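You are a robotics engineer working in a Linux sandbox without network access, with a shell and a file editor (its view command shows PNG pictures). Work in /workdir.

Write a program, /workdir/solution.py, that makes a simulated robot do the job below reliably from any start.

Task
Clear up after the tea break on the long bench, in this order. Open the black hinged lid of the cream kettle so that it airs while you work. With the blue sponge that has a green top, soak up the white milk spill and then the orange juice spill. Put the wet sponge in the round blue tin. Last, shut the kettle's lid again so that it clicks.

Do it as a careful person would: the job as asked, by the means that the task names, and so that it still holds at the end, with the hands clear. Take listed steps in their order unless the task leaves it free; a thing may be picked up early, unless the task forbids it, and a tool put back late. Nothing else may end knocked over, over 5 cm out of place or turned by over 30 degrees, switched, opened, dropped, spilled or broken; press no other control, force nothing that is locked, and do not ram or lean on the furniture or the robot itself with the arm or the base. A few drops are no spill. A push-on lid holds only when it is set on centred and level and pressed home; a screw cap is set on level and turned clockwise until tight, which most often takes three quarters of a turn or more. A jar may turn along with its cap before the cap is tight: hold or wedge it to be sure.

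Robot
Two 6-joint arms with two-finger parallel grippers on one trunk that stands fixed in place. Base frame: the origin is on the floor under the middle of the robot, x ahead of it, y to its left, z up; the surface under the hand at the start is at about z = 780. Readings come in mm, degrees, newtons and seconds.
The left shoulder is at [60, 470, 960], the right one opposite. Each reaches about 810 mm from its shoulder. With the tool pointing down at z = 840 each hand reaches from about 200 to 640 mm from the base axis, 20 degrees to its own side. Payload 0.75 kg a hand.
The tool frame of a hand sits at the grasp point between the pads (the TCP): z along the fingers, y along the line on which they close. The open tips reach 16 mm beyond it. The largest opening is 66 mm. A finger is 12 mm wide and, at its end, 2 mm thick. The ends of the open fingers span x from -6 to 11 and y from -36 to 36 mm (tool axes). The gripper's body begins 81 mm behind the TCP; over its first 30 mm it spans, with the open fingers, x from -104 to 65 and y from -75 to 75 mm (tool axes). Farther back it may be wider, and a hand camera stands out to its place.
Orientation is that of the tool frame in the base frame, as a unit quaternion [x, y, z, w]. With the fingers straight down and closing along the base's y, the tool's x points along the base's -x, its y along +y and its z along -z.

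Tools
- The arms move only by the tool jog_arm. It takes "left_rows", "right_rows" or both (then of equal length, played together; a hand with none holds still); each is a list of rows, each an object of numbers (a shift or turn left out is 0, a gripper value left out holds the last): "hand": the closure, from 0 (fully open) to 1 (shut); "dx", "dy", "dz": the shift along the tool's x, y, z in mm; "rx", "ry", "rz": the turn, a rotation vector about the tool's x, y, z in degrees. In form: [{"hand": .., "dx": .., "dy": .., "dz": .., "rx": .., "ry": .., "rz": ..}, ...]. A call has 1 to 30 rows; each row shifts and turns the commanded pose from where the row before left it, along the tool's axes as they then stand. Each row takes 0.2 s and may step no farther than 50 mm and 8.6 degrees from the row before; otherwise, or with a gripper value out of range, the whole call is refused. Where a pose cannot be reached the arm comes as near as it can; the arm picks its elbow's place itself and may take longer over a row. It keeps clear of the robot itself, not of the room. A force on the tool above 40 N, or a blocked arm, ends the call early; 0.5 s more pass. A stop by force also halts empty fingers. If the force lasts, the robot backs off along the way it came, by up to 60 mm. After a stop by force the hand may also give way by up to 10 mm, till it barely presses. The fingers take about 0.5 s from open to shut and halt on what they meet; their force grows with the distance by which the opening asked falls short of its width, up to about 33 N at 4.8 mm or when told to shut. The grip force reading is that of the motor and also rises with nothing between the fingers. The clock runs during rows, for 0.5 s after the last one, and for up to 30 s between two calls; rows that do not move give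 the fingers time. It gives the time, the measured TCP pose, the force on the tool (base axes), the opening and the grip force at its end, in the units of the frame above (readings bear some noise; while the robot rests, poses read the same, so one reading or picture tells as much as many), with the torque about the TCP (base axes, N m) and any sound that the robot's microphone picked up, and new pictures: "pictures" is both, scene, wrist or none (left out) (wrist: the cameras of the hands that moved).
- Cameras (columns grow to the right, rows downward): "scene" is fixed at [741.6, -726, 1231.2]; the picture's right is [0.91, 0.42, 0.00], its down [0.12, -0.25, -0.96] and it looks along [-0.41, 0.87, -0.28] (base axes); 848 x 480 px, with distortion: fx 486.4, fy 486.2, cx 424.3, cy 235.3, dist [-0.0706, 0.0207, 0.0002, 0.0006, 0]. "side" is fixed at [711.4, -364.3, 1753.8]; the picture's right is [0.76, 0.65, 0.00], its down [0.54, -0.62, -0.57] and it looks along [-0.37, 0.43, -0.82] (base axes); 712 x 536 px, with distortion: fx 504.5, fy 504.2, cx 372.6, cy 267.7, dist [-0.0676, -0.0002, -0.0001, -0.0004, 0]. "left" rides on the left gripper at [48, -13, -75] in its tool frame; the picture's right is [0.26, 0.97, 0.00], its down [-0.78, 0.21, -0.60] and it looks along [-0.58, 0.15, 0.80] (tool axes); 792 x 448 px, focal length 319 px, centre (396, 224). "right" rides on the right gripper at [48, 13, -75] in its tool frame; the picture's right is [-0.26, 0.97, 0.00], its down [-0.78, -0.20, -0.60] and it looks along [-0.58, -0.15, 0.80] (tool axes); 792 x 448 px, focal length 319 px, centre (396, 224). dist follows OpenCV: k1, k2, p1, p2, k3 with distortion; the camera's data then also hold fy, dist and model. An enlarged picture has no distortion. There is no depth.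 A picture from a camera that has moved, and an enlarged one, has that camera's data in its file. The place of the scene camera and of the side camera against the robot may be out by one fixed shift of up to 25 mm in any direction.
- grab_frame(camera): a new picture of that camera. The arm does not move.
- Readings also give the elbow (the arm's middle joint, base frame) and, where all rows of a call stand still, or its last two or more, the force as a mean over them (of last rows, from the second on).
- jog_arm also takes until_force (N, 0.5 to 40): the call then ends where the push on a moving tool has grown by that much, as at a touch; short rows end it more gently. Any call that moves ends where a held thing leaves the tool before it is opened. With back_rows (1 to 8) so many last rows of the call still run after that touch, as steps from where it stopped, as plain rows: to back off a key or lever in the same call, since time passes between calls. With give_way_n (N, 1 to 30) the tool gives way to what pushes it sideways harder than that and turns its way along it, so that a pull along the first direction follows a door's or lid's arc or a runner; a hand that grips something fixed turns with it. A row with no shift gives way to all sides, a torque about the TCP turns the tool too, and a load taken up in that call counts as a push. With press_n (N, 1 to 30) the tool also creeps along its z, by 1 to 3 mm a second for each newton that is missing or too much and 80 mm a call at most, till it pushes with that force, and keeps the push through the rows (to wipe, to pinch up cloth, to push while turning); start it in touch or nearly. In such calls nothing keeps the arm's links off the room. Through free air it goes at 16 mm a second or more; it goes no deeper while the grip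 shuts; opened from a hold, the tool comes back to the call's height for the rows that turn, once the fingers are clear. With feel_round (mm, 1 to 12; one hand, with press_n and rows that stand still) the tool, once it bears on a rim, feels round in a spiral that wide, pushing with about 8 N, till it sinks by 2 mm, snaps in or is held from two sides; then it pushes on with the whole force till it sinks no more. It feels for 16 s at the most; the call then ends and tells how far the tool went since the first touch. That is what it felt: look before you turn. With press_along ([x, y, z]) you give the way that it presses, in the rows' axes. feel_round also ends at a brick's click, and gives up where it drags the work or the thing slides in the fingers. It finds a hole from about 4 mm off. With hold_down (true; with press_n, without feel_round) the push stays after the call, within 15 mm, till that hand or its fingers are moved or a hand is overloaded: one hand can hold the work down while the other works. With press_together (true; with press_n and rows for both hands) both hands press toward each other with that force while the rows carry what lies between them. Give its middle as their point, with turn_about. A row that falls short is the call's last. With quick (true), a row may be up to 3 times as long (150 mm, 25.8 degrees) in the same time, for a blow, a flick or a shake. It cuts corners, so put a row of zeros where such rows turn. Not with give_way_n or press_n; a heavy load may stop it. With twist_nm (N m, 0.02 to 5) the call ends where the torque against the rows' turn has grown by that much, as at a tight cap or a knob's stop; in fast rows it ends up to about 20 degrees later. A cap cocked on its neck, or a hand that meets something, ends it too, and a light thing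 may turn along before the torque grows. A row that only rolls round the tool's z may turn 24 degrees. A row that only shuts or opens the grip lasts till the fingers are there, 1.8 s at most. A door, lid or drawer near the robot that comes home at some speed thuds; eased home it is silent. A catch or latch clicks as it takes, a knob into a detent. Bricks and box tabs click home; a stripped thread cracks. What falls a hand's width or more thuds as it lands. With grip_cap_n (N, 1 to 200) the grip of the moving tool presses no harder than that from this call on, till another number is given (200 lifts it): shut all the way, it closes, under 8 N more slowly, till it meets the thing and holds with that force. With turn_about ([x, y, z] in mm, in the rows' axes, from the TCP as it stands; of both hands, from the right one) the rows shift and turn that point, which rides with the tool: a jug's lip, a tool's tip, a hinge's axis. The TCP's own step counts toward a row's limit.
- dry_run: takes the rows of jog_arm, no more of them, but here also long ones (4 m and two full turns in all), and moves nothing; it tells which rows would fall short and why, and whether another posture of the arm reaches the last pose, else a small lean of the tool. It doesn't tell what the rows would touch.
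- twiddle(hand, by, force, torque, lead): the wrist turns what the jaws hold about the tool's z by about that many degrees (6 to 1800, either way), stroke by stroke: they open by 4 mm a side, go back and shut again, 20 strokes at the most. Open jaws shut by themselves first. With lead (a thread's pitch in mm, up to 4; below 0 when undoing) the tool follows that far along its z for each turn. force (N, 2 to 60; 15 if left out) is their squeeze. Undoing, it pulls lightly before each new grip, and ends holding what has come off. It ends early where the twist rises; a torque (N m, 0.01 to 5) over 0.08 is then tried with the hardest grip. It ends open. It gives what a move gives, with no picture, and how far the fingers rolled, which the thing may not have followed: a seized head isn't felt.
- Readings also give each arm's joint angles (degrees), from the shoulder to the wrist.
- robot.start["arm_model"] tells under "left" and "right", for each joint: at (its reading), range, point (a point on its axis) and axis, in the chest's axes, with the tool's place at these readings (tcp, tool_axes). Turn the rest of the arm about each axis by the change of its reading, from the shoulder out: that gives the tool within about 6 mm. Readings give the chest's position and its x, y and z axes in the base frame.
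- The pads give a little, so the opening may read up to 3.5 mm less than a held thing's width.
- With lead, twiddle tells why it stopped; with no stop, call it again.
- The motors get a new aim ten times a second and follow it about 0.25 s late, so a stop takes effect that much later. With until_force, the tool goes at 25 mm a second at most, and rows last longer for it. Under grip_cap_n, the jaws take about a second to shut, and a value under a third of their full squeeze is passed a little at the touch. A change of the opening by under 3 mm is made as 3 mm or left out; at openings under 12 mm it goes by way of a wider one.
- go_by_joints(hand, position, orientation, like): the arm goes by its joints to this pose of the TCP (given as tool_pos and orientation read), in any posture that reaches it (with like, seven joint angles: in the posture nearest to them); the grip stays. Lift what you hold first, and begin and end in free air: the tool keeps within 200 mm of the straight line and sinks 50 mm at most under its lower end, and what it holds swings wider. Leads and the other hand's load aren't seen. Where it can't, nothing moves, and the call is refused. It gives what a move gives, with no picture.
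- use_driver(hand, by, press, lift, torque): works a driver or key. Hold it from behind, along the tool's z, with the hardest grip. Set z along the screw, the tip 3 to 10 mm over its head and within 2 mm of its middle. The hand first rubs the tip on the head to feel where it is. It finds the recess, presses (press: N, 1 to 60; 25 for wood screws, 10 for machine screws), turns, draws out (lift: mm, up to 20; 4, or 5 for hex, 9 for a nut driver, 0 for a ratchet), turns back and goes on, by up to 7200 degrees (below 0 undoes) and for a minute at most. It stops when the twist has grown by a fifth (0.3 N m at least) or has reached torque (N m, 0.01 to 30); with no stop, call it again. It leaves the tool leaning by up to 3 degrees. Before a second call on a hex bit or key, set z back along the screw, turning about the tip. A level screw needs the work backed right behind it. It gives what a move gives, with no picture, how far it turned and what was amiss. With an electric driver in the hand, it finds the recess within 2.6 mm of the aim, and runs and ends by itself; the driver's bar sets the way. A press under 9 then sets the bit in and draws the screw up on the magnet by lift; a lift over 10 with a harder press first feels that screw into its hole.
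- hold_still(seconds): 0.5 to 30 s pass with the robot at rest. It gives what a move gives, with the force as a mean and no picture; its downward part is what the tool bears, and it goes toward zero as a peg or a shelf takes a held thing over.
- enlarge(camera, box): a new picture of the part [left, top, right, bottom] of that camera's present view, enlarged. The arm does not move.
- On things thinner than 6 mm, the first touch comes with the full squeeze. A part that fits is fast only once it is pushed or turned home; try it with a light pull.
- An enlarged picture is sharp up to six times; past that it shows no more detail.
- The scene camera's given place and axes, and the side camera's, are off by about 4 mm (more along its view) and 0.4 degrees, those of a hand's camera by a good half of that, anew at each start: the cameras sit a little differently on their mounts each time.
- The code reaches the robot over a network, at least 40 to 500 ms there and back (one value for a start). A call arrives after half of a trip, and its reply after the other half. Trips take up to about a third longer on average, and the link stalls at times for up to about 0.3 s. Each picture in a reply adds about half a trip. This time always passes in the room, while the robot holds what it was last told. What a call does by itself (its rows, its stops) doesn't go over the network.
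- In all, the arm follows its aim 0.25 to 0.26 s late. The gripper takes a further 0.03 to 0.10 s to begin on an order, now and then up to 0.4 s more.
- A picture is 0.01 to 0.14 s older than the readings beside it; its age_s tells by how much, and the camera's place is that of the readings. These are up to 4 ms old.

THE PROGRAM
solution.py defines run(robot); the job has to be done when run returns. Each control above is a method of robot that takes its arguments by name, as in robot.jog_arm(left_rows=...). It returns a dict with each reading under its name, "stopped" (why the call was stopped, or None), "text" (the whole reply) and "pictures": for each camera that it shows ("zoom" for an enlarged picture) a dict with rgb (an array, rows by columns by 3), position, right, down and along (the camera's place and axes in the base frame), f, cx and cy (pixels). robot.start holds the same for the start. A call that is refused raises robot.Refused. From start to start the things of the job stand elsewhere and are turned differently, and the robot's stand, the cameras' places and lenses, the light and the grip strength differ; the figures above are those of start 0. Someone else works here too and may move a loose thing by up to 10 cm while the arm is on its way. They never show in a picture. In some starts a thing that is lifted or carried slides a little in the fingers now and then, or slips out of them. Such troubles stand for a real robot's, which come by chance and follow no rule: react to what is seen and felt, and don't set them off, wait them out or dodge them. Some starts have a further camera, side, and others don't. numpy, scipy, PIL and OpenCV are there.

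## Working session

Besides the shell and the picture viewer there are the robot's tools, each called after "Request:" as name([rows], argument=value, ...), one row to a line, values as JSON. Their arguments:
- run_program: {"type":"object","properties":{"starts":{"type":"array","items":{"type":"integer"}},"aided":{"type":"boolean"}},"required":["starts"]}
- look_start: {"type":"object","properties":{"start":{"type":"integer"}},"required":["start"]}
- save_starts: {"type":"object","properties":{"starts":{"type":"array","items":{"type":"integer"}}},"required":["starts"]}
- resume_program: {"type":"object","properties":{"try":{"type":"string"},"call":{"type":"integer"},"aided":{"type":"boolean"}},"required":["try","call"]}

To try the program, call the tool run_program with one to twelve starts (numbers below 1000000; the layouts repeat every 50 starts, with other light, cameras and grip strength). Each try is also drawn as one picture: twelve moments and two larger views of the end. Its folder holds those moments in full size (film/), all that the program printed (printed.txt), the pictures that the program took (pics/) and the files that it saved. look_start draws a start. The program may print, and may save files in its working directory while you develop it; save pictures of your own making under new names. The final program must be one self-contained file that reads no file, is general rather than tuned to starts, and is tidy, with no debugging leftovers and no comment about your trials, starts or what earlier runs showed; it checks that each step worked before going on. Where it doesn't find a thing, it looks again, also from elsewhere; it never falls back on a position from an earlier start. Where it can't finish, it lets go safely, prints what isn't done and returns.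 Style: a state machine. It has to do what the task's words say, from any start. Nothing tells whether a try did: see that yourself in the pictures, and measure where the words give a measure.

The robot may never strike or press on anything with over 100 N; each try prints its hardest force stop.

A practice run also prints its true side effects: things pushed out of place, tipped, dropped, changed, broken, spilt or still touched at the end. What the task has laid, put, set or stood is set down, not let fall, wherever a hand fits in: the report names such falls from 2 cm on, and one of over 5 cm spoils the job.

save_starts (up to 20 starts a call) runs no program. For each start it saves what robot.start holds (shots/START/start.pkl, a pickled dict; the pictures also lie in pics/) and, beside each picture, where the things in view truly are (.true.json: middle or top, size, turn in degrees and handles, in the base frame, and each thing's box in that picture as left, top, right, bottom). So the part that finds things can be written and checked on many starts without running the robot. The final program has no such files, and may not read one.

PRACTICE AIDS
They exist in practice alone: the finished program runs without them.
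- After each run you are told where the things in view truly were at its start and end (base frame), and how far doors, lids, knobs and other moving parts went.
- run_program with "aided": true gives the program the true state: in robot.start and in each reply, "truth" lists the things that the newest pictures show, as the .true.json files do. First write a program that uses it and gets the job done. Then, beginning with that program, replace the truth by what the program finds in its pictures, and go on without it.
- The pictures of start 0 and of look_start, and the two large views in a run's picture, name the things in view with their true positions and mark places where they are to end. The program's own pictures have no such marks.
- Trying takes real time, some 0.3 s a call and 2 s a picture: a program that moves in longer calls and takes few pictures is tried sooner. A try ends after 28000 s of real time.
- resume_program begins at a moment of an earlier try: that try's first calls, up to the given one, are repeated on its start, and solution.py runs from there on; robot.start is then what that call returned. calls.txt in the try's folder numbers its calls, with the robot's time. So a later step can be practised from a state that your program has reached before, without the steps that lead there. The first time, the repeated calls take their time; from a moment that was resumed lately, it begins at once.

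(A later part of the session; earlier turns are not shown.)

```bash
cd /workdir && cat src/h_room.py src/i_arm.py src/j_grasp.py
```

```text
# ---------------------------------------------------------------- clearance and routes

MARGIN, USABLE = 40.0, 12.0
PLATE_EDGE, PLATE_TOP = 190.0, 832.0
CLUTTER = 120.0


def ball_gaps(centres, others, radii):
    """Distance from each centre to the nearest of the other balls."""
    squares = (centres ** 2).sum(-1)[..., None] + (others ** 2).sum(-1) - 2 * centres @ others.T
    return (np.sqrt(np.maximum(squares, 0)) - radii).min(-1)


def corner_gap(a, b):
    """Distance from the quadrant where both coordinates are negative."""
    return np.hypot(np.maximum(a, 0), np.maximum(b, 0)) + np.minimum(np.maximum(a, b), 0)


def frames(first, toward):
    """Right-handed axes whose first one is given and whose second one is square to `toward`."""
    second = unit(np.cross(toward, first))
    return np.stack([first, second, np.cross(first, second)], -1)


class Room:
    """What has been seen so far, and how far an arm keeps from it."""

    def __init__(self, arms):
        self.arms = arms
        self.kettle = None
        self.tin = None
        self.cabinet = None
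        self.sponge = None
        self.keep_dry = []

    def other(self, side):
        return self.arms[SIDES[side == "left"]]

    def screens(self, side, ignore=()):
        """Balls of what can stand between this arm's camera and the bench."""
        balls = [self.other(side).balls()]
        if self.kettle is not None and "kettle" not in ignore:
            balls.append(Kettle.balls(self.kettle[:3], self.kettle[3], self.kettle[6]))
        if self.tin is not None and "tin" not in ignore:
            balls.append(Tin.balls(self.tin))
        return np.vstack([centres for centres, _ in balls]), np.concatenate([radii for _, radii in balls])

    def clearance(self, side, joints, gap=OPENING, load=(), ignore=()):
        centres, radii = arm_balls(side, joints, gap, load)
        x, y, z = np.moveaxis(centres, -1, 0)
        gaps = [z - BENCH + (MARGIN if "bench" in ignore else MARGIN / 2), corner_gap(x - PLATE_EDGE, z - PLATE_TOP)]
        if self.kettle is not None:
            origin, heading, angle = self.kettle[:3], self.kettle[3], self.kettle[6]
            ahead = (centres - origin) @ turn(z=heading)[:, 0]
            gaps.append(corner_gap(ahead + 130, z - BENCH - CLUTTER))
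            if "kettle" not in ignore:
                gaps.append(ball_gaps(centres, *Kettle.balls(origin, heading, angle)))
        if self.tin is not None and "tin" not in ignore:
            gaps.append(corner_gap(np.hypot(x - self.tin[0], y - self.tin[1]) - Tin.RADIUS, z - BENCH - Tin.HEIGHT))
        if self.cabinet is not None:
            gaps.append(corner_gap(self.cabinet[0] - x, self.cabinet[1] - y))
        if self.sponge is not None and "sponge" not in ignore:
            gaps.append(corner_gap(np.hypot(x - self.sponge[0], y - self.sponge[1]) - 50, z - BENCH - 32) + MARGIN / 2)
        if "arm" not in ignore:
            gaps.append(ball_gaps(centres, *self.other(side).balls()) - MARGIN / 4)
        return (np.min(gaps, 0) - radii).min(-1)

    def ease(self, side, joints, gap=OPENING, load=(), ignore=("arm", "bench", "sponge")):
        """Clearance and reach as one figure; from USABLE up a pose will do."""
        ease = np.minimum(USABLE + 3 * joint_room(joints), MARGIN)
        reached = ease > 0
        ease[reached] = np.minimum(ease[reached], self.clearance(side, joints[reached], gap, load, ignore))
        return ease

    def vantage(self, arm, points, extras=None, ignore=()):
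        """Joints from which the arm's camera shows these points, and as many of the extras as it can."""
        count, middle = 5000, points.mean(0)
        eyes = RANDOM.uniform([170, SHOULDERS[arm.side][1] - 560, 1150], [400, SHOULDERS[arm.side][1] + 560, 1340], (count, 3))
        rays = unit(arm.camera.rays(RANDOM.uniform([280, 60], [510, 200], (count, 2))))
        axes = frames(unit(middle - eyes), RANDOM.normal(size=(count, 3))) @ np.swapaxes(frames(rays, UP), 1, 2)
        joints = np.vstack([joints_for(arm.side, eyes - axes @ arm.camera.lens, axes), arm.joints])
        joints = joints[(joint_room(joints) > 3) & (pose_of(arm.side, joints)[0][:, 2] > 1080)][-500:]
        position, axes = pose_of(arm.side, joints)
        eyes = position + axes @ arm.camera.lens
        hidden = arm.camera.fingers(PICTURE, OPENING)
        centres, radii = self.screens(arm.side, ignore)

        def seen(targets):
            uv = arm.camera.pixels((targets - position[:, None]) @ axes)
            u, v = np.moveaxis(np.clip(uv, 10, np.array(PICTURE[::-1]) - 10), -1, 0)
            framed = (u == uv[..., 0]) & (v == uv[..., 1]) & ~hidden[v.astype(int), u.astype(int)]
            offsets = centres - eyes[:, None]
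            along = unit(targets - eyes[:, None]) @ np.swapaxes(offsets, 1, 2)
            before = (along > 0) & (along < np.linalg.norm(targets - eyes[:, None], axis=-1)[..., None])
            return framed & ~(before & ((offsets ** 2).sum(-1)[:, None] - along ** 2 < (radii + 12) ** 2)).any(-1)

        clear = self.clearance(arm.side, joints)
        cost = (1500 * (1 - seen(points).mean(1)) + 30 * np.maximum(MARGIN + 10 - clear, 0)
                + 0.5 * np.linalg.norm(joints - arm.joints, axis=1) + 60 * (joints != arm.joints).any(1)
                + 0.5 * np.linalg.norm((eyes - middle)[:, :2], axis=1))
        if extras is not None:
            cost -= 400 * seen(extras).mean(1)
        return joints[cost.argmin()]

    def route(self, side, start, goal, gap, load):
        """A short way through joint space that keeps clear, or None. A load is kept low and off other spills."""
        share = np.linspace(0, 1, 31)[:, None]
        bends = np.sin(np.pi * share * [1, 2, 3])
        straight = start + share * (goal - start)
        least = min(MARGIN / 2, *self.clearance(side, np.array([start, goal]), gap, load)) - 6

        def rated(shapes):
            paths = np.clip(straight + bends @ shapes, np.minimum(JOINTS_LOW, straight), np.maximum(JOINTS_HIGH, straight))
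            clear = self.clearance(side, paths, gap, load)
            tool = pose_of(side, paths)[0]
            steps = np.linalg.norm(np.diff(tool, axis=-2), axis=-1) + np.linalg.norm(np.diff(paths, axis=-2), axis=-1)
            cost = (steps ** 2).sum(-1) ** 0.5 * 5.5 + 0.15 * (np.maximum(MARGIN - clear, 0) ** 2).sum(-1)
            if len(load):
                cost += 1.5 * np.maximum(tool[..., 2] - BENCH - 60, 0).mean(-1)
                for spot in self.keep_dry:
                    cost += 0.05 * (np.maximum(120 - np.linalg.norm(tool[..., :2] - spot[:2], axis=-1), 0) ** 2).sum(-1)
            return cost + 200 * np.maximum(least - clear.min(-1), 0), paths, clear.min(-1)

        best = np.zeros((3, 6))
        cost, path, clear = rated(best)
        if clear >= min(MARGIN, least + 26) and not len(load):
            return path
        for spread in (25, 25, 18, 12, 12, 8, 8, 5, 5, 3, 3, 2):
            shapes = best + RANDOM.normal(size=(70, 3, 6)) * spread * RANDOM.random((70, 1, 1)) * [[1], [0.4], [0.2]]
            costs, paths, clears = rated(shapes)
            i = costs.argmin()
            if costs[i] < cost:
                best, cost, path, clear = shapes[i], costs[i], paths[i], clears[i]
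        return path if clear >= least else None


# ---------------------------------------------------------------- moving an arm

class Arm:
    """Turns joint paths into rows, leading each joint by the slack that its friction takes up."""
    SLACK = np.array([0.18, 0.85, 0.5, 0.15, 0.35, 0.2])

    def __init__(self, robot, side):
        self.robot, self.side = robot, side
        self.camera = Camera(side)
        self.offsets = np.zeros(6)
        self.bias = np.array([0.0, -0.3, 0.0, 0.0, -0.1, 0.0])
        self.load = ()
        self.sounds = []
        self.read(robot.start)
        self.aim_here()

    joints = property(lambda self: self.motors + self.offsets)
    intended = property(lambda self: self.course + self.offsets)
    position = property(lambda self: pose_of(self.side, self.joints)[0])
    axes = property(lambda self: pose_of(self.side, self.joints)[1])

    def balls(self):
        return arm_balls(self.side, self.joints, self.gap, self.load)

    def read(self, reply):
        axes = Rotation.from_quat(reply[f"{self.side}_orientation"]).as_matrix()
        self.motors = joints_for(self.side, np.array(reply[f"{self.side}_tool_pos"], float), axes)
        self.gap = reply[f"{self.side}_finger_gap"]
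        self.sounds.append(str(reply.get("heard", "")))

    def heard(self, word):
        return any(word in sound for sound in self.sounds)

    def aim_here(self):
        self.aim, self.course, self.lead = pose_of(self.side, self.motors), self.motors, np.zeros(6)

    def jog(self, rows, **options):
        reply = self.robot.jog_arm(**{f"{self.side}_rows": rows}, **options)
        self.read(reply)
        if reply["stopped"] or "commanded pose is now the measured" in reply["text"]:
            self.aim_here()
        return reply

    def grip(self, gap, rows=1, **options):
        """Open or shut the fingers where they are."""
        self.jog([{"hand": float(np.clip(1 - gap / OPENING, 0, 1))}] * rows, **options)

    def look(self):
        rgb = self.jog([{"dx": 0.0}], pictures="wrist")["pictures"][self.side]["rgb"]
        if self.gap > OPENING - 0.5 and self.camera.pictures < 3:
            self.camera.calibrate(rgb)
        return View(self, rgb)

    def follow(self, path, step=38.0, touching=False):
        """Run along a joint path. Clear of contact, what is left over at its end corrects the later leads."""
        commands = [joints_for(self.side, *self.aim)]
        for target in np.array(path) - self.offsets:
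            count = int(np.abs(target - self.course).max()) + 1
            for joints in np.linspace(self.course, target, count + 1)[1:]:
                self.lead = np.clip(self.lead + 8 * (joints - self.course), self.bias - self.SLACK, self.bias + self.SLACK)
                self.course = joints
                commands.append(joints + self.lead)
        aims = self.row_ends(np.array(commands), step)
        for first in range(0, len(aims), 30):
            rows = []
            for position, axes in aims[first:first + 30]:
                move = np.r_[(position - self.aim[0]) @ self.aim[1], turn_vector(self.aim[1].T @ axes)]
                rows.append(dict(zip(("dx", "dy", "dz", "rx", "ry", "rz"), move.tolist())))
                self.aim = position, axes
            stopped = self.jog(rows)["stopped"]
            if stopped:
                raise Trouble(f"the {self.side} arm {stopped}")
        if not touching:
            self.bias = np.clip(self.bias + 0.6 * (self.course - self.motors), -2.5, 2.5)
            self.course, self.lead = self.motors, commands[-1] - self.motors

    def row_ends(self, commands, step):
        """Poses along the commanded joint path, a row apart and closer together toward its end."""
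        positions, axes = pose_of(self.side, commands)
        turns = np.degrees(Rotation.from_matrix(np.swapaxes(axes[:-1], 1, 2) @ axes[1:]).magnitude())
        shifts = np.linalg.norm(np.diff(positions, axis=0), axis=1)
        effort = np.r_[0, np.cumsum(np.maximum(shifts / step, turns / min(7.5, step / 3)) + 1e-6)]
        marks = np.linspace(0, effort[-1], int(effort[-1]) + 2)[1:]
        if len(marks) > 2:
            marks = np.insert(marks, -1, marks[-1] - marks[0] / 3)
        return list(zip(*pose_of(self.side, np.stack([np.interp(marks, effort, q) for q in commands.T], 1))))

    def through(self, poses, step=20.0, touching=False):
        """Straight lines through these tool poses."""
        position, axes = pose_of(self.side, self.intended)
        path = []
        for end, end_axes in poses:
            swing = turn_vector(end_axes @ axes.T)
            count = int(max(np.linalg.norm(end - position) / 10, np.linalg.norm(swing) / 3)) + 1
            path += [joints_for(self.side, position + share * (end - position), turn(*swing * share) @ axes)
                     for share in np.linspace(0, 1, count + 1)[1:]]
            position, axes = end, end_axes
        if joint_room(np.array(path)).min() < min(joint_room(self.intended), 0) - 7:
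            raise Trouble(f"the {self.side} arm does not reach that far")
        self.follow(path, step, touching)

    def settle(self, position, axes, tolerance=1.0, step=20.0):
        """Go straight to a pose in free air and correct until the readings agree with it."""
        for _ in range(4):
            self.through([(position, axes)], step)
            if np.linalg.norm(self.position - position) < tolerance:
                break

    def back_off(self, distance, lift=0.0):
        position, axes = pose_of(self.side, self.intended)
        self.through([(position - distance * axes[:, 2] + lift * UP, axes)])


# ---------------------------------------------------------------- ways to hold the sponge

class Grasp:
    """A hold across the sponge's width, with the hand leaning along its length."""
    TILTS = (0, 15, 30, 40, -20, -35)

    def __init__(self, side, shape, tilt):
        self.side, self.shape, self.tilt = side, shape, tilt
        length, width, height = shape.size
        self.position, self.axes = np.array([-tilt / 6, 0.0, height - 4 - abs(tilt) / 15]), tool_axes(0, tilt)
        self.corners = (shape.body[::3] - self.position) @ self.axes
        self.middle = (UP * height / 2 - self.position) @ self.axes
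        centres = np.array([(x, y, z) for x in np.linspace(16 - length / 2, length / 2 - 16, 3)
                            for y in {16 - width / 2, width / 2 - 16} for z in {16, height - 16}])
        self.load = (np.c_[(centres - self.position) @ self.axes, np.full(len(centres), 17.0)],)

    def tool(self, places, headings, lean=0.0):
        """Tool poses that stand the sponge at these places, turned to these headings; with a lean it stands on one end."""
        spin = hinge(2, headings) @ turn(y=-lean)
        return places + spin @ self.position + abs(np.sin(np.radians(lean))) * self.shape.size[0] / 2 * UP, spin @ self.axes

    def approach(self, finger):
        """Tool poses in the sponge's frame. The opening is barely wider than the sponge, so one finger goes down
        beside it and nudges it before the other one follows."""
        pivot = np.array([0.0, finger * OPENING / 2, self.shape.size[2] - 12])
        poses = []
        for roll, aside, lift, back in ((0, 0, 8, 57), (14, 6, 8, 26), (14, 6, 8, 0), (14, -2.5, 8, 0), (0, -4, 8, 0), (0, -4, 0, 0)):
            rolled, position = turn(x=-finger * roll), self.position + lift * UP - back * self.axes[:, 2]
            poses.append((pivot + rolled @ (position - pivot) + [0, finger * aside, 0], rolled @ self.axes))
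        return poses

    def pick_ease(self, room, places, headings, finger):
        spin = hinge(2, headings)
        return np.min([room.ease(self.side, joints_for(self.side, places + spin @ position, spin @ axes))
                       for position, axes in self.approach(finger)], 0)

    def hold_ease(self, room, places, headings, lean=0.0):
        return room.ease(self.side, joints_for(self.side, *self.tool(places, headings, lean)), OPENING, self.load)

    def wipe_plan(self, room, points, margin=12.0):
        """The ease of wiping over these points, with the sponge's places and its heading."""
        outward = bearing(points.mean(0) - SHOULDERS[self.side])
        half = self.shape.size[:2] / 2 - 7
        best = -np.inf, None, None
        for swing in range(-180, 180, 10):
            spin = turn(z=outward + swing)
            local = (points @ spin)[:, :2]
            middle = (local.min(0) + local.max(0)) / 2
            reach = np.maximum(np.ptp(local, axis=0) / 2 + margin - half, [0, 12])
            lanes = np.linspace(-reach[0], reach[0], 1 + int(np.ceil(reach[0] / half[0])))
            places = np.array([(middle[0] + lane, middle[1] + end * (-1) ** i * reach[1], BENCH)
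                               for i, lane in enumerate(lanes) for end in (-1, 1)]) @ spin.T
            ease = self.hold_ease(room, places, outward + swing).min() - abs(swing) / 60
            if ease > best[0]:
                best = ease, places, outward + swing
        return best

    def tin_plan(self, room):
        """The ease of laying the sponge in the tin, the joints for that and the turn of the shoulder that lifts it out."""
        floor, rim = BENCH + Tin.FLOOR, BENCH + Tin.HEIGHT
        reach = (room.tin - SHOULDERS[self.side])[:2]
        rise = SHOULDER_UP * np.degrees((rim + 30 - floor) / (np.linalg.norm(reach) - 30))
        if np.linalg.norm(reach) > 830:
            return -MARGIN, None, rise

        def rated(values):
            x, y, drop, lean, sway, roll = values.T
            axes = turn(z=bearing(reach)) @ hinge(0, sway) @ hinge(1, -lean) @ hinge(2, roll) @ DOWN
            fall = np.abs(drop) - ((self.corners - self.middle) @ axes[:, 2].T).min(0) - 16
            joints = joints_for(self.side, room.tin + np.c_[x, y, Tin.FLOOR + 16 + fall] - axes @ self.middle, axes)
            way = joints[:, None] + np.outer([0, 0.35, 0.7], rise)
            corners = placed(self.corners, *pose_of(self.side, way))
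            inside = Tin.RADIUS - np.linalg.norm((corners - room.tin)[..., :2], axis=-1) + np.maximum(corners[..., 2] - rim, 0)
            centres, radii = arm_balls(self.side, way, OPENING)
            wall = np.hypot(np.linalg.norm((centres - room.tin)[..., :2], axis=-1) - Tin.RADIUS, np.maximum(centres[..., 2] - rim, 0))
            wall = np.minimum(wall, centres[..., 2] - floor) - radii
            eases = np.array([room.clearance(self.side, joints, ignore=("arm", "bench", "sponge", "tin")),
                              USABLE + 4 * joint_room(joints), USABLE + 1.2 * (inside.min((1, 2)) - 10),
                              USABLE + 2 * (wall.min((1, 2)) - 5), USABLE + 0.4 * (38 - fall), USABLE + 16 - np.abs(drop)])
            return np.minimum(eases, MARGIN).mean(0) / 4 + eases.min(0), eases.min(0), joints

        spread = np.array([18.0, 18.0, 3.0, 18.0, 25.0, 30.0])
        values = [0, 0, 0, 22, 0, 0] + RANDOM.normal(size=(1500, 6)) * spread * [1, 1, 1, 1, 1, 5]
        for scale in (0.6, 0.5, 0.4, 0.3, 0.2, 0.12, 0.08, 0.05):
            leaders = values[np.argsort(-rated(values)[0])[:20]]
            values = np.vstack([leaders, np.repeat(leaders, 16, 0) + RANDOM.normal(size=(320, 6)) * spread * scale])
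        merit, ease, joints = rated(values)
        return ease[merit.argmax()], joints[merit.argmax()], rise
```

```bash
cd /workdir && cat src/m_job.py
```

```text
# ---------------------------------------------------------------- the job

LID_OPEN, LID_AJAR = 82.0, 3.0
PARKED = np.array([0.0, -20.0, 85.0, 0.0, 115.0, 0.0])
SEARCH_SPOTS = np.array([(x, y, BENCH) for y in (50, 200, -100, 350, -250, -400, 480) for x in (430, 310, 600)], float)
CHORES = {"open": "open the kettle's lid", "milk": "soak up the milk", "juice": "soak up the juice",
          "tin": "put the sponge in the tin", "shut": "shut the kettle's lid"}


def spots_near(place, count):
    return [place, *sorted(SEARCH_SPOTS, key=lambda spot: np.linalg.norm(spot - place))[:count]]


class Job:
    """A state machine: each state is a method that checks its own result and returns the next state."""

    def __init__(self, robot):
        self.robot = robot
        self.arms = {side: Arm(robot, side) for side in SIDES}
        self.room, self.calibration = Room(self.arms), Calibration(self.arms)
        self.first_views = []
        for side in ("right", "left"):
            self.arms[side].camera.calibrate(robot.start["pictures"][side]["rgb"])
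            self.first_views.append(View(self.arms[side], robot.start["pictures"][side]["rgb"]))
        self.todo = list(CHORES)
        self.visits = Counter()
        self.bench_views, self.spills, self.glimpses, self.surveyed = [], {}, [], False
        self.sponge = self.grasp = self.lid_arm = self.engaged = None

    def run(self):
        allowed = {self.choose_step: 120, self.find_kettle: 14, self.pry_catch: 6, self.raise_lid: 7, self.survey: 3,
                   self.find_sponge: 16, self.pick_sponge: 16, self.hand_over: 8, self.wipe: 14, self.put_away: 9,
                   self.lower_lid: 5, self.press_lid: 5}
        state = self.choose_step
        while self.todo and self.visits[state] < allowed[state]:
            self.visits[state] += 1
            state = self.attempt(state)
            if state is None:
                self.attempt(self.disengage)
                state = self.choose_step
        self.finish()

    def attempt(self, action, *arguments):
        try:
            return action(*arguments)
        except (Trouble, self.robot.Refused) as trouble:
            print(f"{action.__name__}: {trouble}")
            self.note("TROUBLE", action.__name__, trouble, self.truth("sponge"))
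            return None

    def choose_step(self):
        chore = self.todo[0]
        if chore in ("open", "shut"):
            return self.find_kettle
        if not self.surveyed:
            return self.survey
        self.room.keep_dry = [self.spills[later].mean(0) for later in self.todo[1:] if later in self.spills]
        if not self.holding():
            return self.pick_sponge if self.sponge else self.find_sponge
        ease = self.chore_ease(self.grasp, chore)
        if ease < USABLE - 4 and self.ranked_grasps(self.grasp.shape)[0][0] > ease + 12:
            return self.hand_over
        return self.put_away if chore == "tin" else self.wipe

    def done(self, chore):
        self.todo.remove(chore)
        return self.choose_step

    def finish(self):
        if self.grasp is not None:
            self.attempt(self.hand_over)
        for arm in self.arms.values():
            self.attempt(self.park, arm)
        print("Not done: " + "; ".join(CHORES[chore] for chore in self.todo) if self.todo else "All done.")

    def disengage(self):
        """Come away from whatever a hand was working on."""
        self.holding()
        arm, self.engaged = self.engaged, None
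        if arm is not None:
            if arm.gap > 5 and not arm.load:
                arm.grip(arm.gap + 20)
            arm.back_off(30)
            way = arm.intended + np.outer(np.arange(3, 15), SHOULDER_UP)
            arm.follow([way[(self.room.clearance(arm.side, way, arm.gap, arm.load) > USABLE).argmax()]], 15)

    # ------------------------------------------------------------ getting about

    def travel(self, arm, goal):
        """Take the arm to these joints, first parking the other one if it is in the way."""
        if np.abs(goal - arm.joints).max() < 0.5:
            return
        if joint_room(goal) < -4:
            raise Trouble(f"the {arm.side} arm does not reach that far")
        self.make_way(arm, goal)
        path = self.room.route(arm.side, arm.intended, goal, arm.gap, arm.load)
        if path is None:
            raise Trouble(f"the {arm.side} arm has no clear way")
        arm.follow(path, 30.0 if arm.load else 42.0)

    def travel_to(self, arm, position, axes):
        self.travel(arm, joints_for(arm.side, position, axes))

    def make_way(self, arm, joints):
        other = self.room.other(arm.side)
        centres, radii = arm_balls(arm.side, joints, OPENING, arm.load)
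        if not other.load and (ball_gaps(centres, *other.balls()) - radii).min() < MARGIN:
            self.park(other)

    def park(self, arm):
        self.travel(arm, PARKED)

    def look_at(self, arm, points, extras=None, ignore=()):
        self.travel(arm, self.room.vantage(arm, points, extras, ignore))
        if arm.gap < OPENING - 1:
            arm.grip(OPENING)
        return arm.look()

    def unscreened(self, view, ignore=()):
        return view.behind(*self.room.screens(view.arm.side, ignore))

    def nearer_arm(self, point):
        return self.arms["left" if point[1] > 120 else "right"]

    # ------------------------------------------------------------ the kettle

    def kettle_pose(self, position, axes):
        spin = turn(z=self.room.kettle[3])
        return self.room.kettle[:3] + spin @ position, spin @ axes

    def kettle_in(self, view, angles, anywhere=True):
        """The kettle in this view, sought where it was and then everywhere."""
        view, fit = self.unscreened(view, ("kettle", "tin")), None
        if self.room.kettle is not None:
            states = [scattered([*self.room.kettle[:4], 0, 0, angle], 14) for angle in angles]
            fit = best_fit(view, Kettle, scattered(best_fit(view, Kettle, np.vstack(states)).state, 12, 0.5), 2.0)
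        if anywhere and (fit is None or fit.match < 0.58):
            fit = Kettle.search(view, angles)
        if fit.match < 0.58 or fit.count < 110:
            return None
        self.calibration.add("kettle", fit)
        self.room.kettle = fit.state.copy()
        return fit

    def see_kettle(self, arm, angles):
        fit = self.kettle_in(arm.look(), angles)
        if fit is None:
            raise Trouble("the kettle is not where it was")
        return fit

    def line_up(self, arm, pose, angle, tolerance):
        """Look and correct until the tool stands at this pose in the kettle's frame."""
        fit = self.see_kettle(arm, [angle])
        for _ in range(4):
            arm.settle(*fit.reading(*pose), 1.5)
            fit = self.see_kettle(arm, [angle])
            if np.linalg.norm(fit.reading(*pose)[0] - arm.position) < tolerance:
                break
        return fit

    def kettle_sightings(self):
        while self.first_views:
            yield self.kettle_in(self.first_views.pop(0), [0])
        spots = sorted(SEARCH_SPOTS[SEARCH_SPOTS[:, 0] == 430], key=lambda spot: spot[1])
        for spot in spots if self.room.kettle is None else spots_near(self.room.kettle[:3], 6):
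            view = self.look_at(self.lid_arm or self.nearer_arm(spot), spot + rings([(95, 0), (75, 230)], 8), ignore=("kettle",))
            yield self.kettle_in(view, [0, LID_OPEN])

    def find_kettle(self):
        """Locate the kettle and go on from the state that its lid is in."""
        fit = next(filter(None, self.kettle_sightings()), None)
        self.first_views.clear()
        if fit is None:
            raise Trouble("the kettle is nowhere in sight")
        self.lid_arm = self.nearer_arm(fit.origin)
        if self.todo[0] == "shut":
            return self.lower_lid if fit.angle > 45 else self.press_lid
        return self.pry_catch if fit.angle < 45 else self.done("open")

    def pry_catch(self):
        """The catch is stronger than the kettle is heavy, so it is levered open from the spout, not pulled."""
        arm = self.lid_arm
        facing = max((-90, 90), key=lambda f: joint_room(joints_for(arm.side, *self.kettle_pose(*Kettle.spout_pose(f)))))
        self.travel_to(arm, *self.kettle_pose(*Kettle.spout_pose(facing, 70)))
        arm.grip(0, grip_cap_n=200)
        self.engaged = arm
        fit = self.line_up(arm, Kettle.spout_pose(facing, 32), 0, 3.5)
        arm.through([fit.reading(*Kettle.spout_pose(facing, -2))], 8, touching=True)
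        self.calibration.moved("kettle")
        seated = best_fit(arm.look(), Kettle, scattered(fit.state, 16, 0.6))
        self.note("tip", seated.fingertip())
        if seated.fingertip()[2] > Kettle.RIM - 5:
            raise Trouble("the fingertips did not get into the spout")
        arm.grip(21)
        lever = 13 + 4 * min(self.visits[self.pry_catch], 3)
        arm.through([fit.reading(*Kettle.spout_pose(facing, -2, a)) for a in np.linspace(0, lever, 5)], 8, touching=True)
        self.note("levered")
        arm.grip(0, 2)
        arm.through([fit.reading(*Kettle.spout_pose(facing, back, 12)) for back in (15, 55)], 12)
        self.engaged = None
        return self.raise_lid

    def take_knob(self, angle):
        arm = self.lid_arm
        self.travel_to(arm, *self.kettle_pose(*Kettle.knob_pose(angle, 70)))
        arm.grip(OPENING)
        self.engaged = arm
        fit = self.line_up(arm, Kettle.knob_pose(angle, 30), angle, 5.0)
        arm.settle(*fit.reading(*Kettle.knob_pose(angle)), 1.5, 10)
        self.calibration.moved("kettle")
        arm.grip(0, 2, grip_cap_n=15)
        self.note("knob", arm.gap)
        if not 15 < arm.gap < 28:
            raise Trouble("the fingers missed the knob")
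        return fit

    def swing(self, fit, start, end):
        angles = np.linspace(start, end, int(abs(end - start) / 5) + 2)
        self.lid_arm.through([fit.reading(*Kettle.knob_pose(angle)) for angle in angles], 12, touching=True)

    def leave_knob(self, angle):
        self.lid_arm.grip(45)
        self.lid_arm.back_off(45)
        self.engaged = None
        self.room.kettle[6] = angle

    def raise_lid(self):
        trial = 16.0
        fit = self.take_knob(LID_AJAR)
        self.swing(fit, LID_AJAR, trial)
        view = self.lid_arm.look()
        free, caught = (best_fit(view, Kettle, scattered([*fit.origin + lift * UP, *fit.state[3:6], angle], 14)).match
                        for lift, angle in ((0, trial), (15, 0)))
        self.note("trial", free, caught)
        if caught > free:
            self.swing(fit, trial, 0)
            self.leave_knob(0)
            print("raise_lid: the catch still holds")
            return self.pry_catch
        self.swing(fit, trial, LID_OPEN + 2 * min(self.visits[self.raise_lid], 4))
        self.note("swung")
        self.leave_knob(LID_OPEN)
        if self.see_kettle(self.lid_arm, [LID_AJAR, LID_OPEN]).angle < 65:
            print("raise_lid: the lid did not stay open")
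            return self.raise_lid
        return self.done("open")

    def lower_lid(self):
        fit = self.take_knob(LID_OPEN)
        self.lid_arm.sounds.clear()
        self.swing(fit, LID_OPEN, LID_AJAR)
        self.note("lowered")
        self.leave_knob(LID_AJAR)
        return self.press_lid

    def press_lid(self):
        arm, axes = self.lid_arm, tool_axes(180)

        def over_knob(height):
            return Kettle.KNOB + (5 + height) * UP - axes @ FINGERTIP, axes

        self.travel_to(arm, *self.kettle_pose(*over_knob(45)))
        self.engaged = arm
        fit = self.line_up(arm, over_knob(25), LID_AJAR, 4.0)
        arm.grip(0, grip_cap_n=200)
        for depth in range(0, 28, 3):
            if arm.heard("click"):
                break
            arm.through([fit.reading(*over_knob(-depth))], 8, touching=True)
        self.note("pressed", depth)
        arm.through([fit.reading(*over_knob(60))], 15)
        self.engaged = None
        self.calibration.moved("kettle")
        if not arm.heard("click"):
            raise Trouble("the lid did not click")
        return self.done("shut")

    # ------------------------------------------------------------ the things on the bench

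    def tin_in(self, view):
        fit = Tin.search(self.unscreened(view, ("tin",)))
        self.note("tinfit", fit.state[:6], fit.match, fit.count)
        if fit.match < 0.6 or fit.count < 70:
            return None
        self.calibration.add("tin", fit)
        self.room.tin = self.calibration.place("tin")
        return fit

    def sponge_in(self, view, shapes=(UPRIGHT,)):
        view = self.unscreened(view)
        for group in shapes[:1], shapes[1:]:
            fits = [fit for shape in group for fit in shape.search(view) if fit.match > 0.52 and fit.count > 50]
            if fits:
                self.sponge = max(fits, key=lambda fit: fit.match)
                self.calibration.add("sponge", self.sponge)
                self.room.sponge = self.sponge.origin
                return self.sponge
        return None

    def take_stock(self, view):
        """Note all that this view shows."""
        self.kettle_in(view, [LID_OPEN], anywhere=False)
        self.tin_in(view)
        self.sponge_in(view)
        self.bench_views.append(self.unscreened(view))
        for seen, name in product(self.bench_views, ("milk", "juice")):
            seen.refresh()
            for points, whole in spills_in(seen, name):
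                if whole:
                    self.spills[name] = points
                    break
                if seen is self.bench_views[-1]:
                    self.glimpses.append((name, points.mean(0)))
        self.room.cabinet = cabinet_corner(self.bench_views)

    def unseen(self, spot, radius):
        return not any(view.shows(view.pixels(spot + ring(radius, 0, 12))).all() for view in self.bench_views)

    def survey(self):
        def missing():
            found = {**self.spills, "tin": self.room.tin, "sponge": self.sponge}
            return [name for name in ("milk", "juice", "tin", "sponge") if found.get(name) is None]

        spots = [spot + RANDOM.uniform(-25, 25, 3) * [1, 1, 0] for spot in SEARCH_SPOTS
                 if np.linalg.norm(spot - self.room.kettle[:3]) > 150]
        while missing() and spots:
            self.glimpses = [glimpse for glimpse in self.glimpses if glimpse[0] in missing()]
            spot = self.glimpses.pop(0)[1] if self.glimpses else spots.pop(0)
            if self.unseen(spot, 85):
                extras = np.array([other for other in spots if self.unseen(other, 60)] + [spot])
                self.take_stock(self.look_at(self.nearer_arm(spot), spot + ring(90, 0, 10), extras))
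            if len(self.bench_views) > 18:
                break
        if missing():
            self.bench_views.clear()
            raise Trouble("not found: " + ", ".join(missing()))
        for _ in range(3):
            corner = np.r_[self.sponge.origin[:2] + 90 if self.room.cabinet is None else self.room.cabinet, BENCH]
            self.take_stock(self.look_at(self.arms["left"], corner + ring(70, 0, 10), self.sponge.origin + ring(70, 0, 8)))
            if self.room.cabinet is None or not self.unseen(np.r_[self.room.cabinet, BENCH], 45):
                break
        self.surveyed = True
        return self.choose_step

    def see_tin(self, arm):
        for spot in spots_near(self.room.tin, 5):
            fit = self.tin_in(self.look_at(arm, spot + rings([(Tin.RADIUS, 0), (Tin.RADIUS, Tin.HEIGHT)], 10), ignore=("tin",)))
            if fit is not None:
                return fit
        raise Trouble("the tin is nowhere in sight")

    def find_sponge(self):
        if self.todo[0] == "tin" and np.linalg.norm(self.room.sponge - self.room.tin) < 2 * Tin.RADIUS:
            if Tin.holds_sponge(self.see_tin(self.nearer_arm(self.room.tin))):
                self.room.sponge = None
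                return self.done("tin")
        for spot in spots_near(self.room.sponge, 9):
            if self.sponge_in(self.look_at(self.nearer_arm(spot), spot + ring(100, 15, 10)), (UPRIGHT, *TUMBLED)):
                return self.choose_step
        raise Trouble("the sponge is nowhere in sight")

    # ------------------------------------------------------------ the work with the sponge

    def chore_ease(self, grasp, chore):
        return (grasp.tin_plan(self.room) if chore == "tin" else grasp.wipe_plan(self.room, self.spills[chore]))[0]

    def ranked_grasps(self, shape):
        """Grasps with their worth: the chores that each can do in a row, and how easily."""
        ranked = []
        for side, tilt in product(SIDES, Grasp.TILTS):
            grasp, worth, least = Grasp(side, shape, tilt), -np.inf, MARGIN
            for count, chore in enumerate(self.todo[:-1]):
                least = min(least, self.chore_ease(grasp, chore))
                if least < USABLE:
                    worth = max(worth, least)
                    break
                worth = max(worth, 40 + 16 * count + least)
            ranked.append((worth - abs(tilt) / 12, grasp))
        return sorted(ranked, key=lambda entry: -entry[0])

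    def holding(self):
        """Whether a hand has the sponge; if it has lost it, that is noted."""
        if self.grasp is not None:
            arm = self.arms[self.grasp.side]
            arm.grip(0, 2)
            if arm.gap < 10:
                self.forget_grasp(arm)
        return self.grasp is not None

    def forget_grasp(self, arm):
        self.room.sponge = np.r_[(arm.position + arm.axes @ self.grasp.middle)[:2], BENCH]
        self.grasp, arm.load = None, ()

    def release(self, arm):
        self.forget_grasp(arm)
        arm.grip(OPENING, 5)
        self.note("opened", self.truth("sponge"))

    def pick_sponge(self):
        place, options = self.sponge.origin, []
        for (worth, grasp), flip, finger in product(self.ranked_grasps(self.sponge.shape), (0, 180), (-1, 1)):
            ease = grasp.pick_ease(self.room, place[None], np.array([self.sponge.heading + flip]), finger)[0]
            options.append((worth + ease - 20 * max(USABLE - ease, 0), ease, grasp, self.sponge.heading + flip, finger))
        _, ease, grasp, heading, finger = max(options, key=lambda option: option[0])
        self.note("pick", grasp.side, grasp.tilt, heading, finger, ease)
        shape, self.sponge = self.sponge.shape, None
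        if ease < 0:
            raise Trouble("neither hand gets at the sponge")
        arm, poses = self.arms[grasp.side], grasp.approach(finger)
        spin = turn(z=heading)
        self.make_way(arm, joints_for(arm.side, *grasp.tool(place, heading)))
        self.travel_to(arm, place + spin @ poses[0][0], spin @ poses[0][1])
        arm.grip(OPENING)
        self.engaged = arm
        for attempt in range(4):
            fit = best_fit(arm.look(), shape, scattered([*place, heading, 0, 0, 0], 20, 1.5))
            self.note("sponge", fit.state[:6], fit.match, fit.count, self.truth("sponge"))
            if fit.match < 0.45 or np.linalg.norm(fit.origin - place) > 30 or abs(wrapped(fit.heading - heading)) > 20:
                raise Trouble("the sponge is not where it was")
            if attempt == 0:
                self.calibration.add("sponge", fit)
            elif np.linalg.norm(fit.reading(*poses[1])[0] - arm.position) < 4:
                break
            place, heading = fit.origin.copy(), fit.heading
            arm.settle(*fit.reading(*poses[1]), 1.5)
        self.calibration.moved("sponge")
        arm.through([fit.reading(*pose) for pose in poses[2:]], 7, touching=True)
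        arm.grip(0, 2, grip_cap_n=6)
        self.note("gripped", arm.gap, (self.truth("sponge") - arm.position) @ arm.axes - grasp.middle if REC[0].T else "")
        if arm.gap < 0.4 * shape.size[1]:
            raise Trouble("the fingers missed the sponge")
        self.grasp, arm.load, self.room.sponge = grasp, grasp.load, None
        arm.back_off(0, 30)
        self.engaged = None
        self.note("lifted", arm.gap, self.held())
        return self.choose_step

    def hand_over(self):
        """Set the sponge down on bare bench where it can be taken up in the best way for the next chore.
        One end goes down first: the rest then settles out of the open fingers, which would snag it if it lay flat."""
        grasp, arm = self.grasp, self.arms[self.grasp.side]
        spills = np.array([points.mean(0) for points in self.spills.values()])
        x, y, headings = (a.ravel() for a in np.meshgrid(np.arange(-30, 121, 30), np.arange(-30, 301, 30), np.arange(0, 360, 20)))
        places = spills.min(0) + np.c_[x, y, 0 * x]
        leans = (20, -20)
        eases = np.array([np.minimum(*(grasp.hold_ease(self.room, places + up * UP, headings, lean) for up in (0, 50)))
                          for lean in leans])
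        for chore in set(self.todo) & set(self.spills):
            eases[:, np.linalg.norm(places - self.spills[chore].mean(0), axis=1) < 135] = 0
        usable = eases.max(0) > USABLE
        if not usable.any():
            raise Trouble("there is no place to set the sponge down")
        places, headings, eases = places[usable], headings[usable], eases[:, usable]
        worths = [worth + np.where(ease < USABLE, -100, ease)
                  for worth, taker in self.ranked_grasps(grasp.shape)[:4] for flip in (0, 180)
                  for ease in [np.minimum(*(taker.pick_ease(self.room, places, headings + flip, f) for f in (-1, 1)))]]
        best = (eases.max(0) + np.max(worths, 0) - np.linalg.norm(places - arm.position, axis=1) / 100).argmax()
        position, axes = grasp.tool(places[best], headings[best], leans[eases[:, best].argmax()])
        self.note("over", places[best], headings[best], leans[eases[:, best].argmax()])
        self.travel_to(arm, position + 25 * UP, axes)
        self.engaged = arm
        arm.through([(position, axes)], 8, touching=True)
        self.note("low", self.truth("sponge"))
        self.release(arm)
        arm.through([(position + 50 * UP, axes)], 14)
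        self.note("drawn off", self.truth("sponge"))
        self.engaged = None
        return self.choose_step

    def wipe(self):
        name, grasp, arm = self.todo[0], self.grasp, self.arms[self.grasp.side]
        _, places, heading = grasp.wipe_plan(self.room, self.spills[name])
        positions, axes = grasp.tool(places, heading)
        self.note("wipe", name, self.spills[name].mean(0), heading, _)
        self.make_way(arm, joints_for(arm.side, positions, axes))
        self.travel_to(arm, positions[0] + 25 * UP, axes)
        self.engaged = arm
        arm.through([(position - 5 * UP, axes) for position in (*positions, *positions[-2::-1])], 8, touching=True)
        self.note("wiped", arm.gap, arm.position[2] - positions[0][2], self.truth("sponge"))
        arm.through([(positions[0] + 35 * UP, axes)])
        self.engaged = None
        self.draw_aside(arm, self.spills[name].mean(0), heading)
        view = self.look_at(self.room.other(arm.side), self.spills[name].mean(0) + ring(75, 0, 12))
        left = liquid_left(self.unscreened(view), name, self.spills[name])
        self.note("residue", len(left), arm.gap, self.held())
        if len(left) > 5:
            self.spills[name] = np.vstack([self.spills[name], left])
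            return self.choose_step
        return self.done(name)

    def draw_aside(self, arm, place, heading):
        """Take the sponge off this place, so that the other hand can look at it."""
        places = place + ring(150, 35, 18)
        joints = joints_for(arm.side, *self.grasp.tool(places, heading))
        merit = self.room.ease(arm.side, joints, arm.gap, arm.load) - np.linalg.norm(places - SHOULDERS[arm.side], axis=1) / 10
        for spot in self.room.keep_dry:
            merit -= np.maximum(130 - np.linalg.norm(places - spot, axis=1), 0)
        self.travel(arm, joints[merit.argmax()])

    def put_away(self):
        arm, planned = self.arms[self.grasp.side], self.room.tin
        ease, joints, rise = self.grasp.tin_plan(self.room)
        self.note("tin", self.room.tin, self.truth("biscuit tin"), ease, joints)
        if ease < 0:
            raise Trouble("neither hand gets into the tin")
        self.travel(arm, joints + rise)
        self.see_tin(self.room.other(arm.side))
        position, axes = pose_of(arm.side, joints)
        joints = joints_for(arm.side, position + self.room.tin - planned, axes)
        if np.linalg.norm(self.room.tin - planned) > 15 or joint_room(joints) < -4:
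            return self.choose_step
        arm.settle(*pose_of(arm.side, joints + rise), 3.0)
        self.engaged = arm
        arm.follow([joints], 12, touching=True)
        self.note("low", self.room.tin, "miss", arm.position - pose_of(arm.side, joints)[0], "aim", arm.position + arm.axes @ self.grasp.middle, self.truth("sponge"))
        self.release(arm)
        arm.follow([joints + rise], 14)
        self.note("drawn off", self.truth("sponge"), self.truth("biscuit tin"))
        self.engaged = None
        return self.find_sponge


def run(robot):
    Job(robot).run()
```

```bash
cd /workdir && cat dev/rec.py dev/d2.py mk.sh t14.py kd.py dat.py; ls runs | tail -20; head -40 runs/018_start14/calls.txt; cat runs/018_start14/printed.txt | head -60
```

```text
# ================================================================ development only
import pickle, time, traceback
np.set_printoptions(precision=1, suppress=True, linewidth=200)
class Rec:
    def __init__(s, robot):
        s.r=robot; s.start=robot.start; s.Refused=robot.Refused; s.log=[('start',{},robot.start)]; s.T={}; s.clock=0; s.take(robot.start)
    def take(s,o):
        tr=o.get('truth')
        if isinstance(tr,dict): tr=tr.get('things',tr)
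        s.T.update({t['name']:t for t in tr or []}); s.clock=o.get('clock',s.clock)
    def __getattr__(s,name):
        def f(**k):
            o=getattr(s.r,name)(**k); s.log.append((name,k,o)); s.take(o); return o
        return f
    def save(s): pickle.dump(s.log,open('log.pkl','wb'))
REC=[None]; FITS=[]
def short(*a): return ' '.join(f'{x:.2f}' if isinstance(x,float) else str(x) for x in a).replace('. ',' ').replace('.]',']').replace('  ',' ').replace('[ ','[')
def _note(self,*a):
    r=REC[0]; T=r.T; ex=''
    if 'kettle lid' in T and 'kettle' in T:
        if 'k0' not in r.__dict__: r.k0=np.array(T['kettle']['centre'])
        ex=short('| lid',T['kettle lid']['now'],np.array(T['kettle']['centre'])-r.k0,round(T['kettle']['yaw']+90))
    if ex==r.__dict__.get('ex'): ex=''
    else: r.ex=ex
    open('notes.txt','a').write(f'[{len(r.log)-1}] {r.clock:.0f}s '+short(*a)+' '+ex+'\n')
Job.note=_note
_ki=Job.kettle_in
def _kettle_in(self,view,angles,**k):
    f=_ki(self,view,angles,**k); FITS.append((len(REC[0].log)-1,None if f is None else (f.state.copy(),f.match,f.count)))
    open('fits.txt','a').write(short(len(REC[0].log)-1,*(['none'] if f is None else [f.state,f.match,f.count,'tip',f.fingertip()]))+'\n')
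    return f
Job.kettle_in=_kettle_in

Job.truth=lambda self,n: np.array(REC[0].T[n]['centre']) if n in REC[0].T else ''
_ts=Job.take_stock
def _take_stock(self,view):
    _ts(self,view); K=self.room.kettle[:2]; f=lambda p: None if p is None else (p[:2]-K).round().astype(int)
    self.note('stock',view.arm.side[0],{k:f(v.mean(0)) for k,v in self.spills.items()},'T',f(self.room.tin),'S',f(self.room.sponge),'C',f(self.room.cabinet))
Job.take_stock=_take_stock
_sh=short
def short(*a): return _sh(*a).replace('array(','').replace('])',']').replace("'",'').replace('  ',' ')
def _held(self):
    if 'sponge' not in REC[0].T: return ''
    a=self.arms[self.grasp.side]; return (self.truth('sponge')-a.position)@a.axes-self.grasp.middle
Job.held=_held
def run(robot):
    r=REC[0]=Rec(robot)
    try: Job(r).run()
    finally: r.save()
#!/bin/bash
cd /workdir; ./build.sh
if [ -n "$1" ]; then cat src/*.py dev/rec.py dev/$1.py > solution.py; else cat src/*.py > solution.py; fi
python -m py_compile solution.py
from kd import *
import sys
run,side,a,b=sys.argv[1],sys.argv[2],int(sys.argv[3]),int(sys.argv[4])
log=pickle.load(open(f'{run}/log.pkl','rb'))
for i in range(a,min(b+1,len(log))):
    n,k,o=log[i]; T=things(o)
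    if side+'_rows' not in k: continue
    R=Rot.from_quat(o[side+'_orientation']).as_matrix(); p=np.array(o[side+'_tool_pos'])
    ex=''
    if len(sys.argv)>5 and 'sponge' in T: ex=f"S {(np.array(T['sponge']['centre'])-p)@R}"
    elif 'kettle lid' in T: ex=f"lid {T['kettle lid']['now']}"
    print(i,len(k[side+'_rows']),p,o[side+'_finger_gap'],np.array(o[side+'_force']),ex,o.get('heard') or '',o['stopped'] or '')
from lib import *
from dat import *
from mont import montage
from devlib import load
np.set_printoptions(precision=1,suppress=True,linewidth=200)
class FakeArm:
    def __init__(s,side,rgb): s.side=side; s.camera=Camera(side); s.camera.calibrate(rgb); s.offsets=np.zeros(6)
    joints=property(lambda s:s.motors+s.offsets); position=property(lambda s:pose_of(s.side,s.joints)[0]); axes=property(lambda s:pose_of(s.side,s.joints)[1])
    def view(s,v): s.motors=joints_for(s.side,v['p'],v['R']); s.gap=v['gap']; return View(s,v['rgb'])
def arms_of(V): return {side:FakeArm(side,[a for a in V if a['side']==side][0]['rgb']) for side in SIDES}
def sview(s,side):
    d,T=load(s); rgb=d['pictures'][side]['rgb']
    return FakeArm(side,rgb).view(dict(rgb=rgb,p=np.array(d[side+'_tool_pos']),R=Rot.from_quat(d[side+'_orientation']).as_matrix(),gap=66)),rgb,T
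def ktruth(T):
    k=T['kettle']; h=k['yaw']+180; c=np.array(k['centre'],float)+turn(z=h)@[28,0,0]
    return [c[0],c[1],780,h,0,0,T['kettle lid']['now']]
def gam(rgb,g=.65): return (255*(rgb[...,::-1]/255)**g).astype(np.uint8)
def draw(f,rgb,zoom=1):
    im=cv2.resize(gam(rgb),None,fx=zoom,fy=zoom,interpolation=cv2.INTER_CUBIC)
    pts,mv,n,t,found,w=f.edges(3); uv=t-found[:,None]*n
    for a,b,c in zip(uv,found,w):
        cv2.circle(im,np.int32((a+.5)*zoom*16-8),12,(0,255,0) if abs(b)<1.3 and c>.5 else (0,0,255),-1,cv2.LINE_AA,4)
    return im
def crop(im,f,zoom,size=200):
    u,v=(f.pixels(np.array([[0,0,30.]]))[0]*zoom).astype(int); im=np.pad(im,((2000,2000),(2000,2000),(0,0))); s=size*zoom//2
    return im[v+2000-s:v+2000+s,u+2000-s:u+2000+s]
import pickle, glob, numpy as np
from scipy.spatial.transform import Rotation as Rot
def things(o):
    tr=o.get('truth')
    if isinstance(tr,dict): tr=tr.get('things',tr)
    return {t['name']:t for t in tr or []}
def views(run,sides=('left','right')):
    "hand pictures of a Dev log: dict(i, side, rgb, p, R, gap, q, T)"
    log=pickle.load(open(f'{run}/log.pkl','rb')); last={}; T={}; out=[]
    for i,(n,k,o) in enumerate(log):
        last.update({a:b for a,b in o.items() if a.startswith(('left_','right_'))}); T={**T,**things(o)}
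        for s in sides:
            if s in o.get('pictures',{}):
                out.append(dict(i=i,side=s,rgb=o['pictures'][s]['rgb'],p=np.array(last[s+'_tool_pos']),R=Rot.from_quat(last[s+'_orientation']).as_matrix(),gap=last[s+'_finger_gap'],q=last[s+'_joint angles'],T=T,pic=o['pictures'][s],run=run))
    return out
011_start36
012_start14
012_start2
012_start36
013_start14
013_start17
013_start2
013_start30
013_start36
013_start9
014_start12
015_start12
016_start0
016_start12
016_start21
017_start12
018_start14
018_start28
018_start30
018_start36
1 5.4 s jog_arm
2 6.8 s jog_arm
3 7.9 s jog_arm
4 10.7 s jog_arm
5 11.8 s jog_arm
6 12.9 s jog_arm
7 13.9 s jog_arm
8 16.1 s jog_arm
9 17.1 s jog_arm
10 18.2 s jog_arm
11 21.1 s jog_arm
12 22.2 s jog_arm
13 28.7 s jog_arm
14 31.2 s jog_arm
15 32.9 s jog_arm
16 34.9 s jog_arm
17 40.0 s jog_arm
18 41.5 s jog_arm
19 42.5 s jog_arm
20 46.0 s jog_arm
21 47.2 s jog_arm
22 48.5 s jog_arm
23 50.4 s jog_arm
24 51.5 s jog_arm
25 57.4 s jog_arm
26 58.5 s jog_arm
27 63.9 s jog_arm
28 64.9 s jog_arm
29 71.0 s jog_arm
30 72.0 s jog_arm
31 75.3 s jog_arm
32 76.3 s jog_arm
33 84.8 s jog_arm
34 85.8 s jog_arm
35 91.4 s jog_arm
36 92.5 s jog_arm
37 93.5 s jog_arm
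38 96.1 s jog_arm
39 97.1 s jog_arm
40 98.2 s jog_arm
raise_lid: the kettle is not where it was
press_lid: the right arm does not reach that far
press_lid: the right arm does not reach that far
press_lid: the right arm does not reach that far
press_lid: the right arm does not reach that far
press_lid: the right arm does not reach that far
Not done: shut the kettle's lid
```

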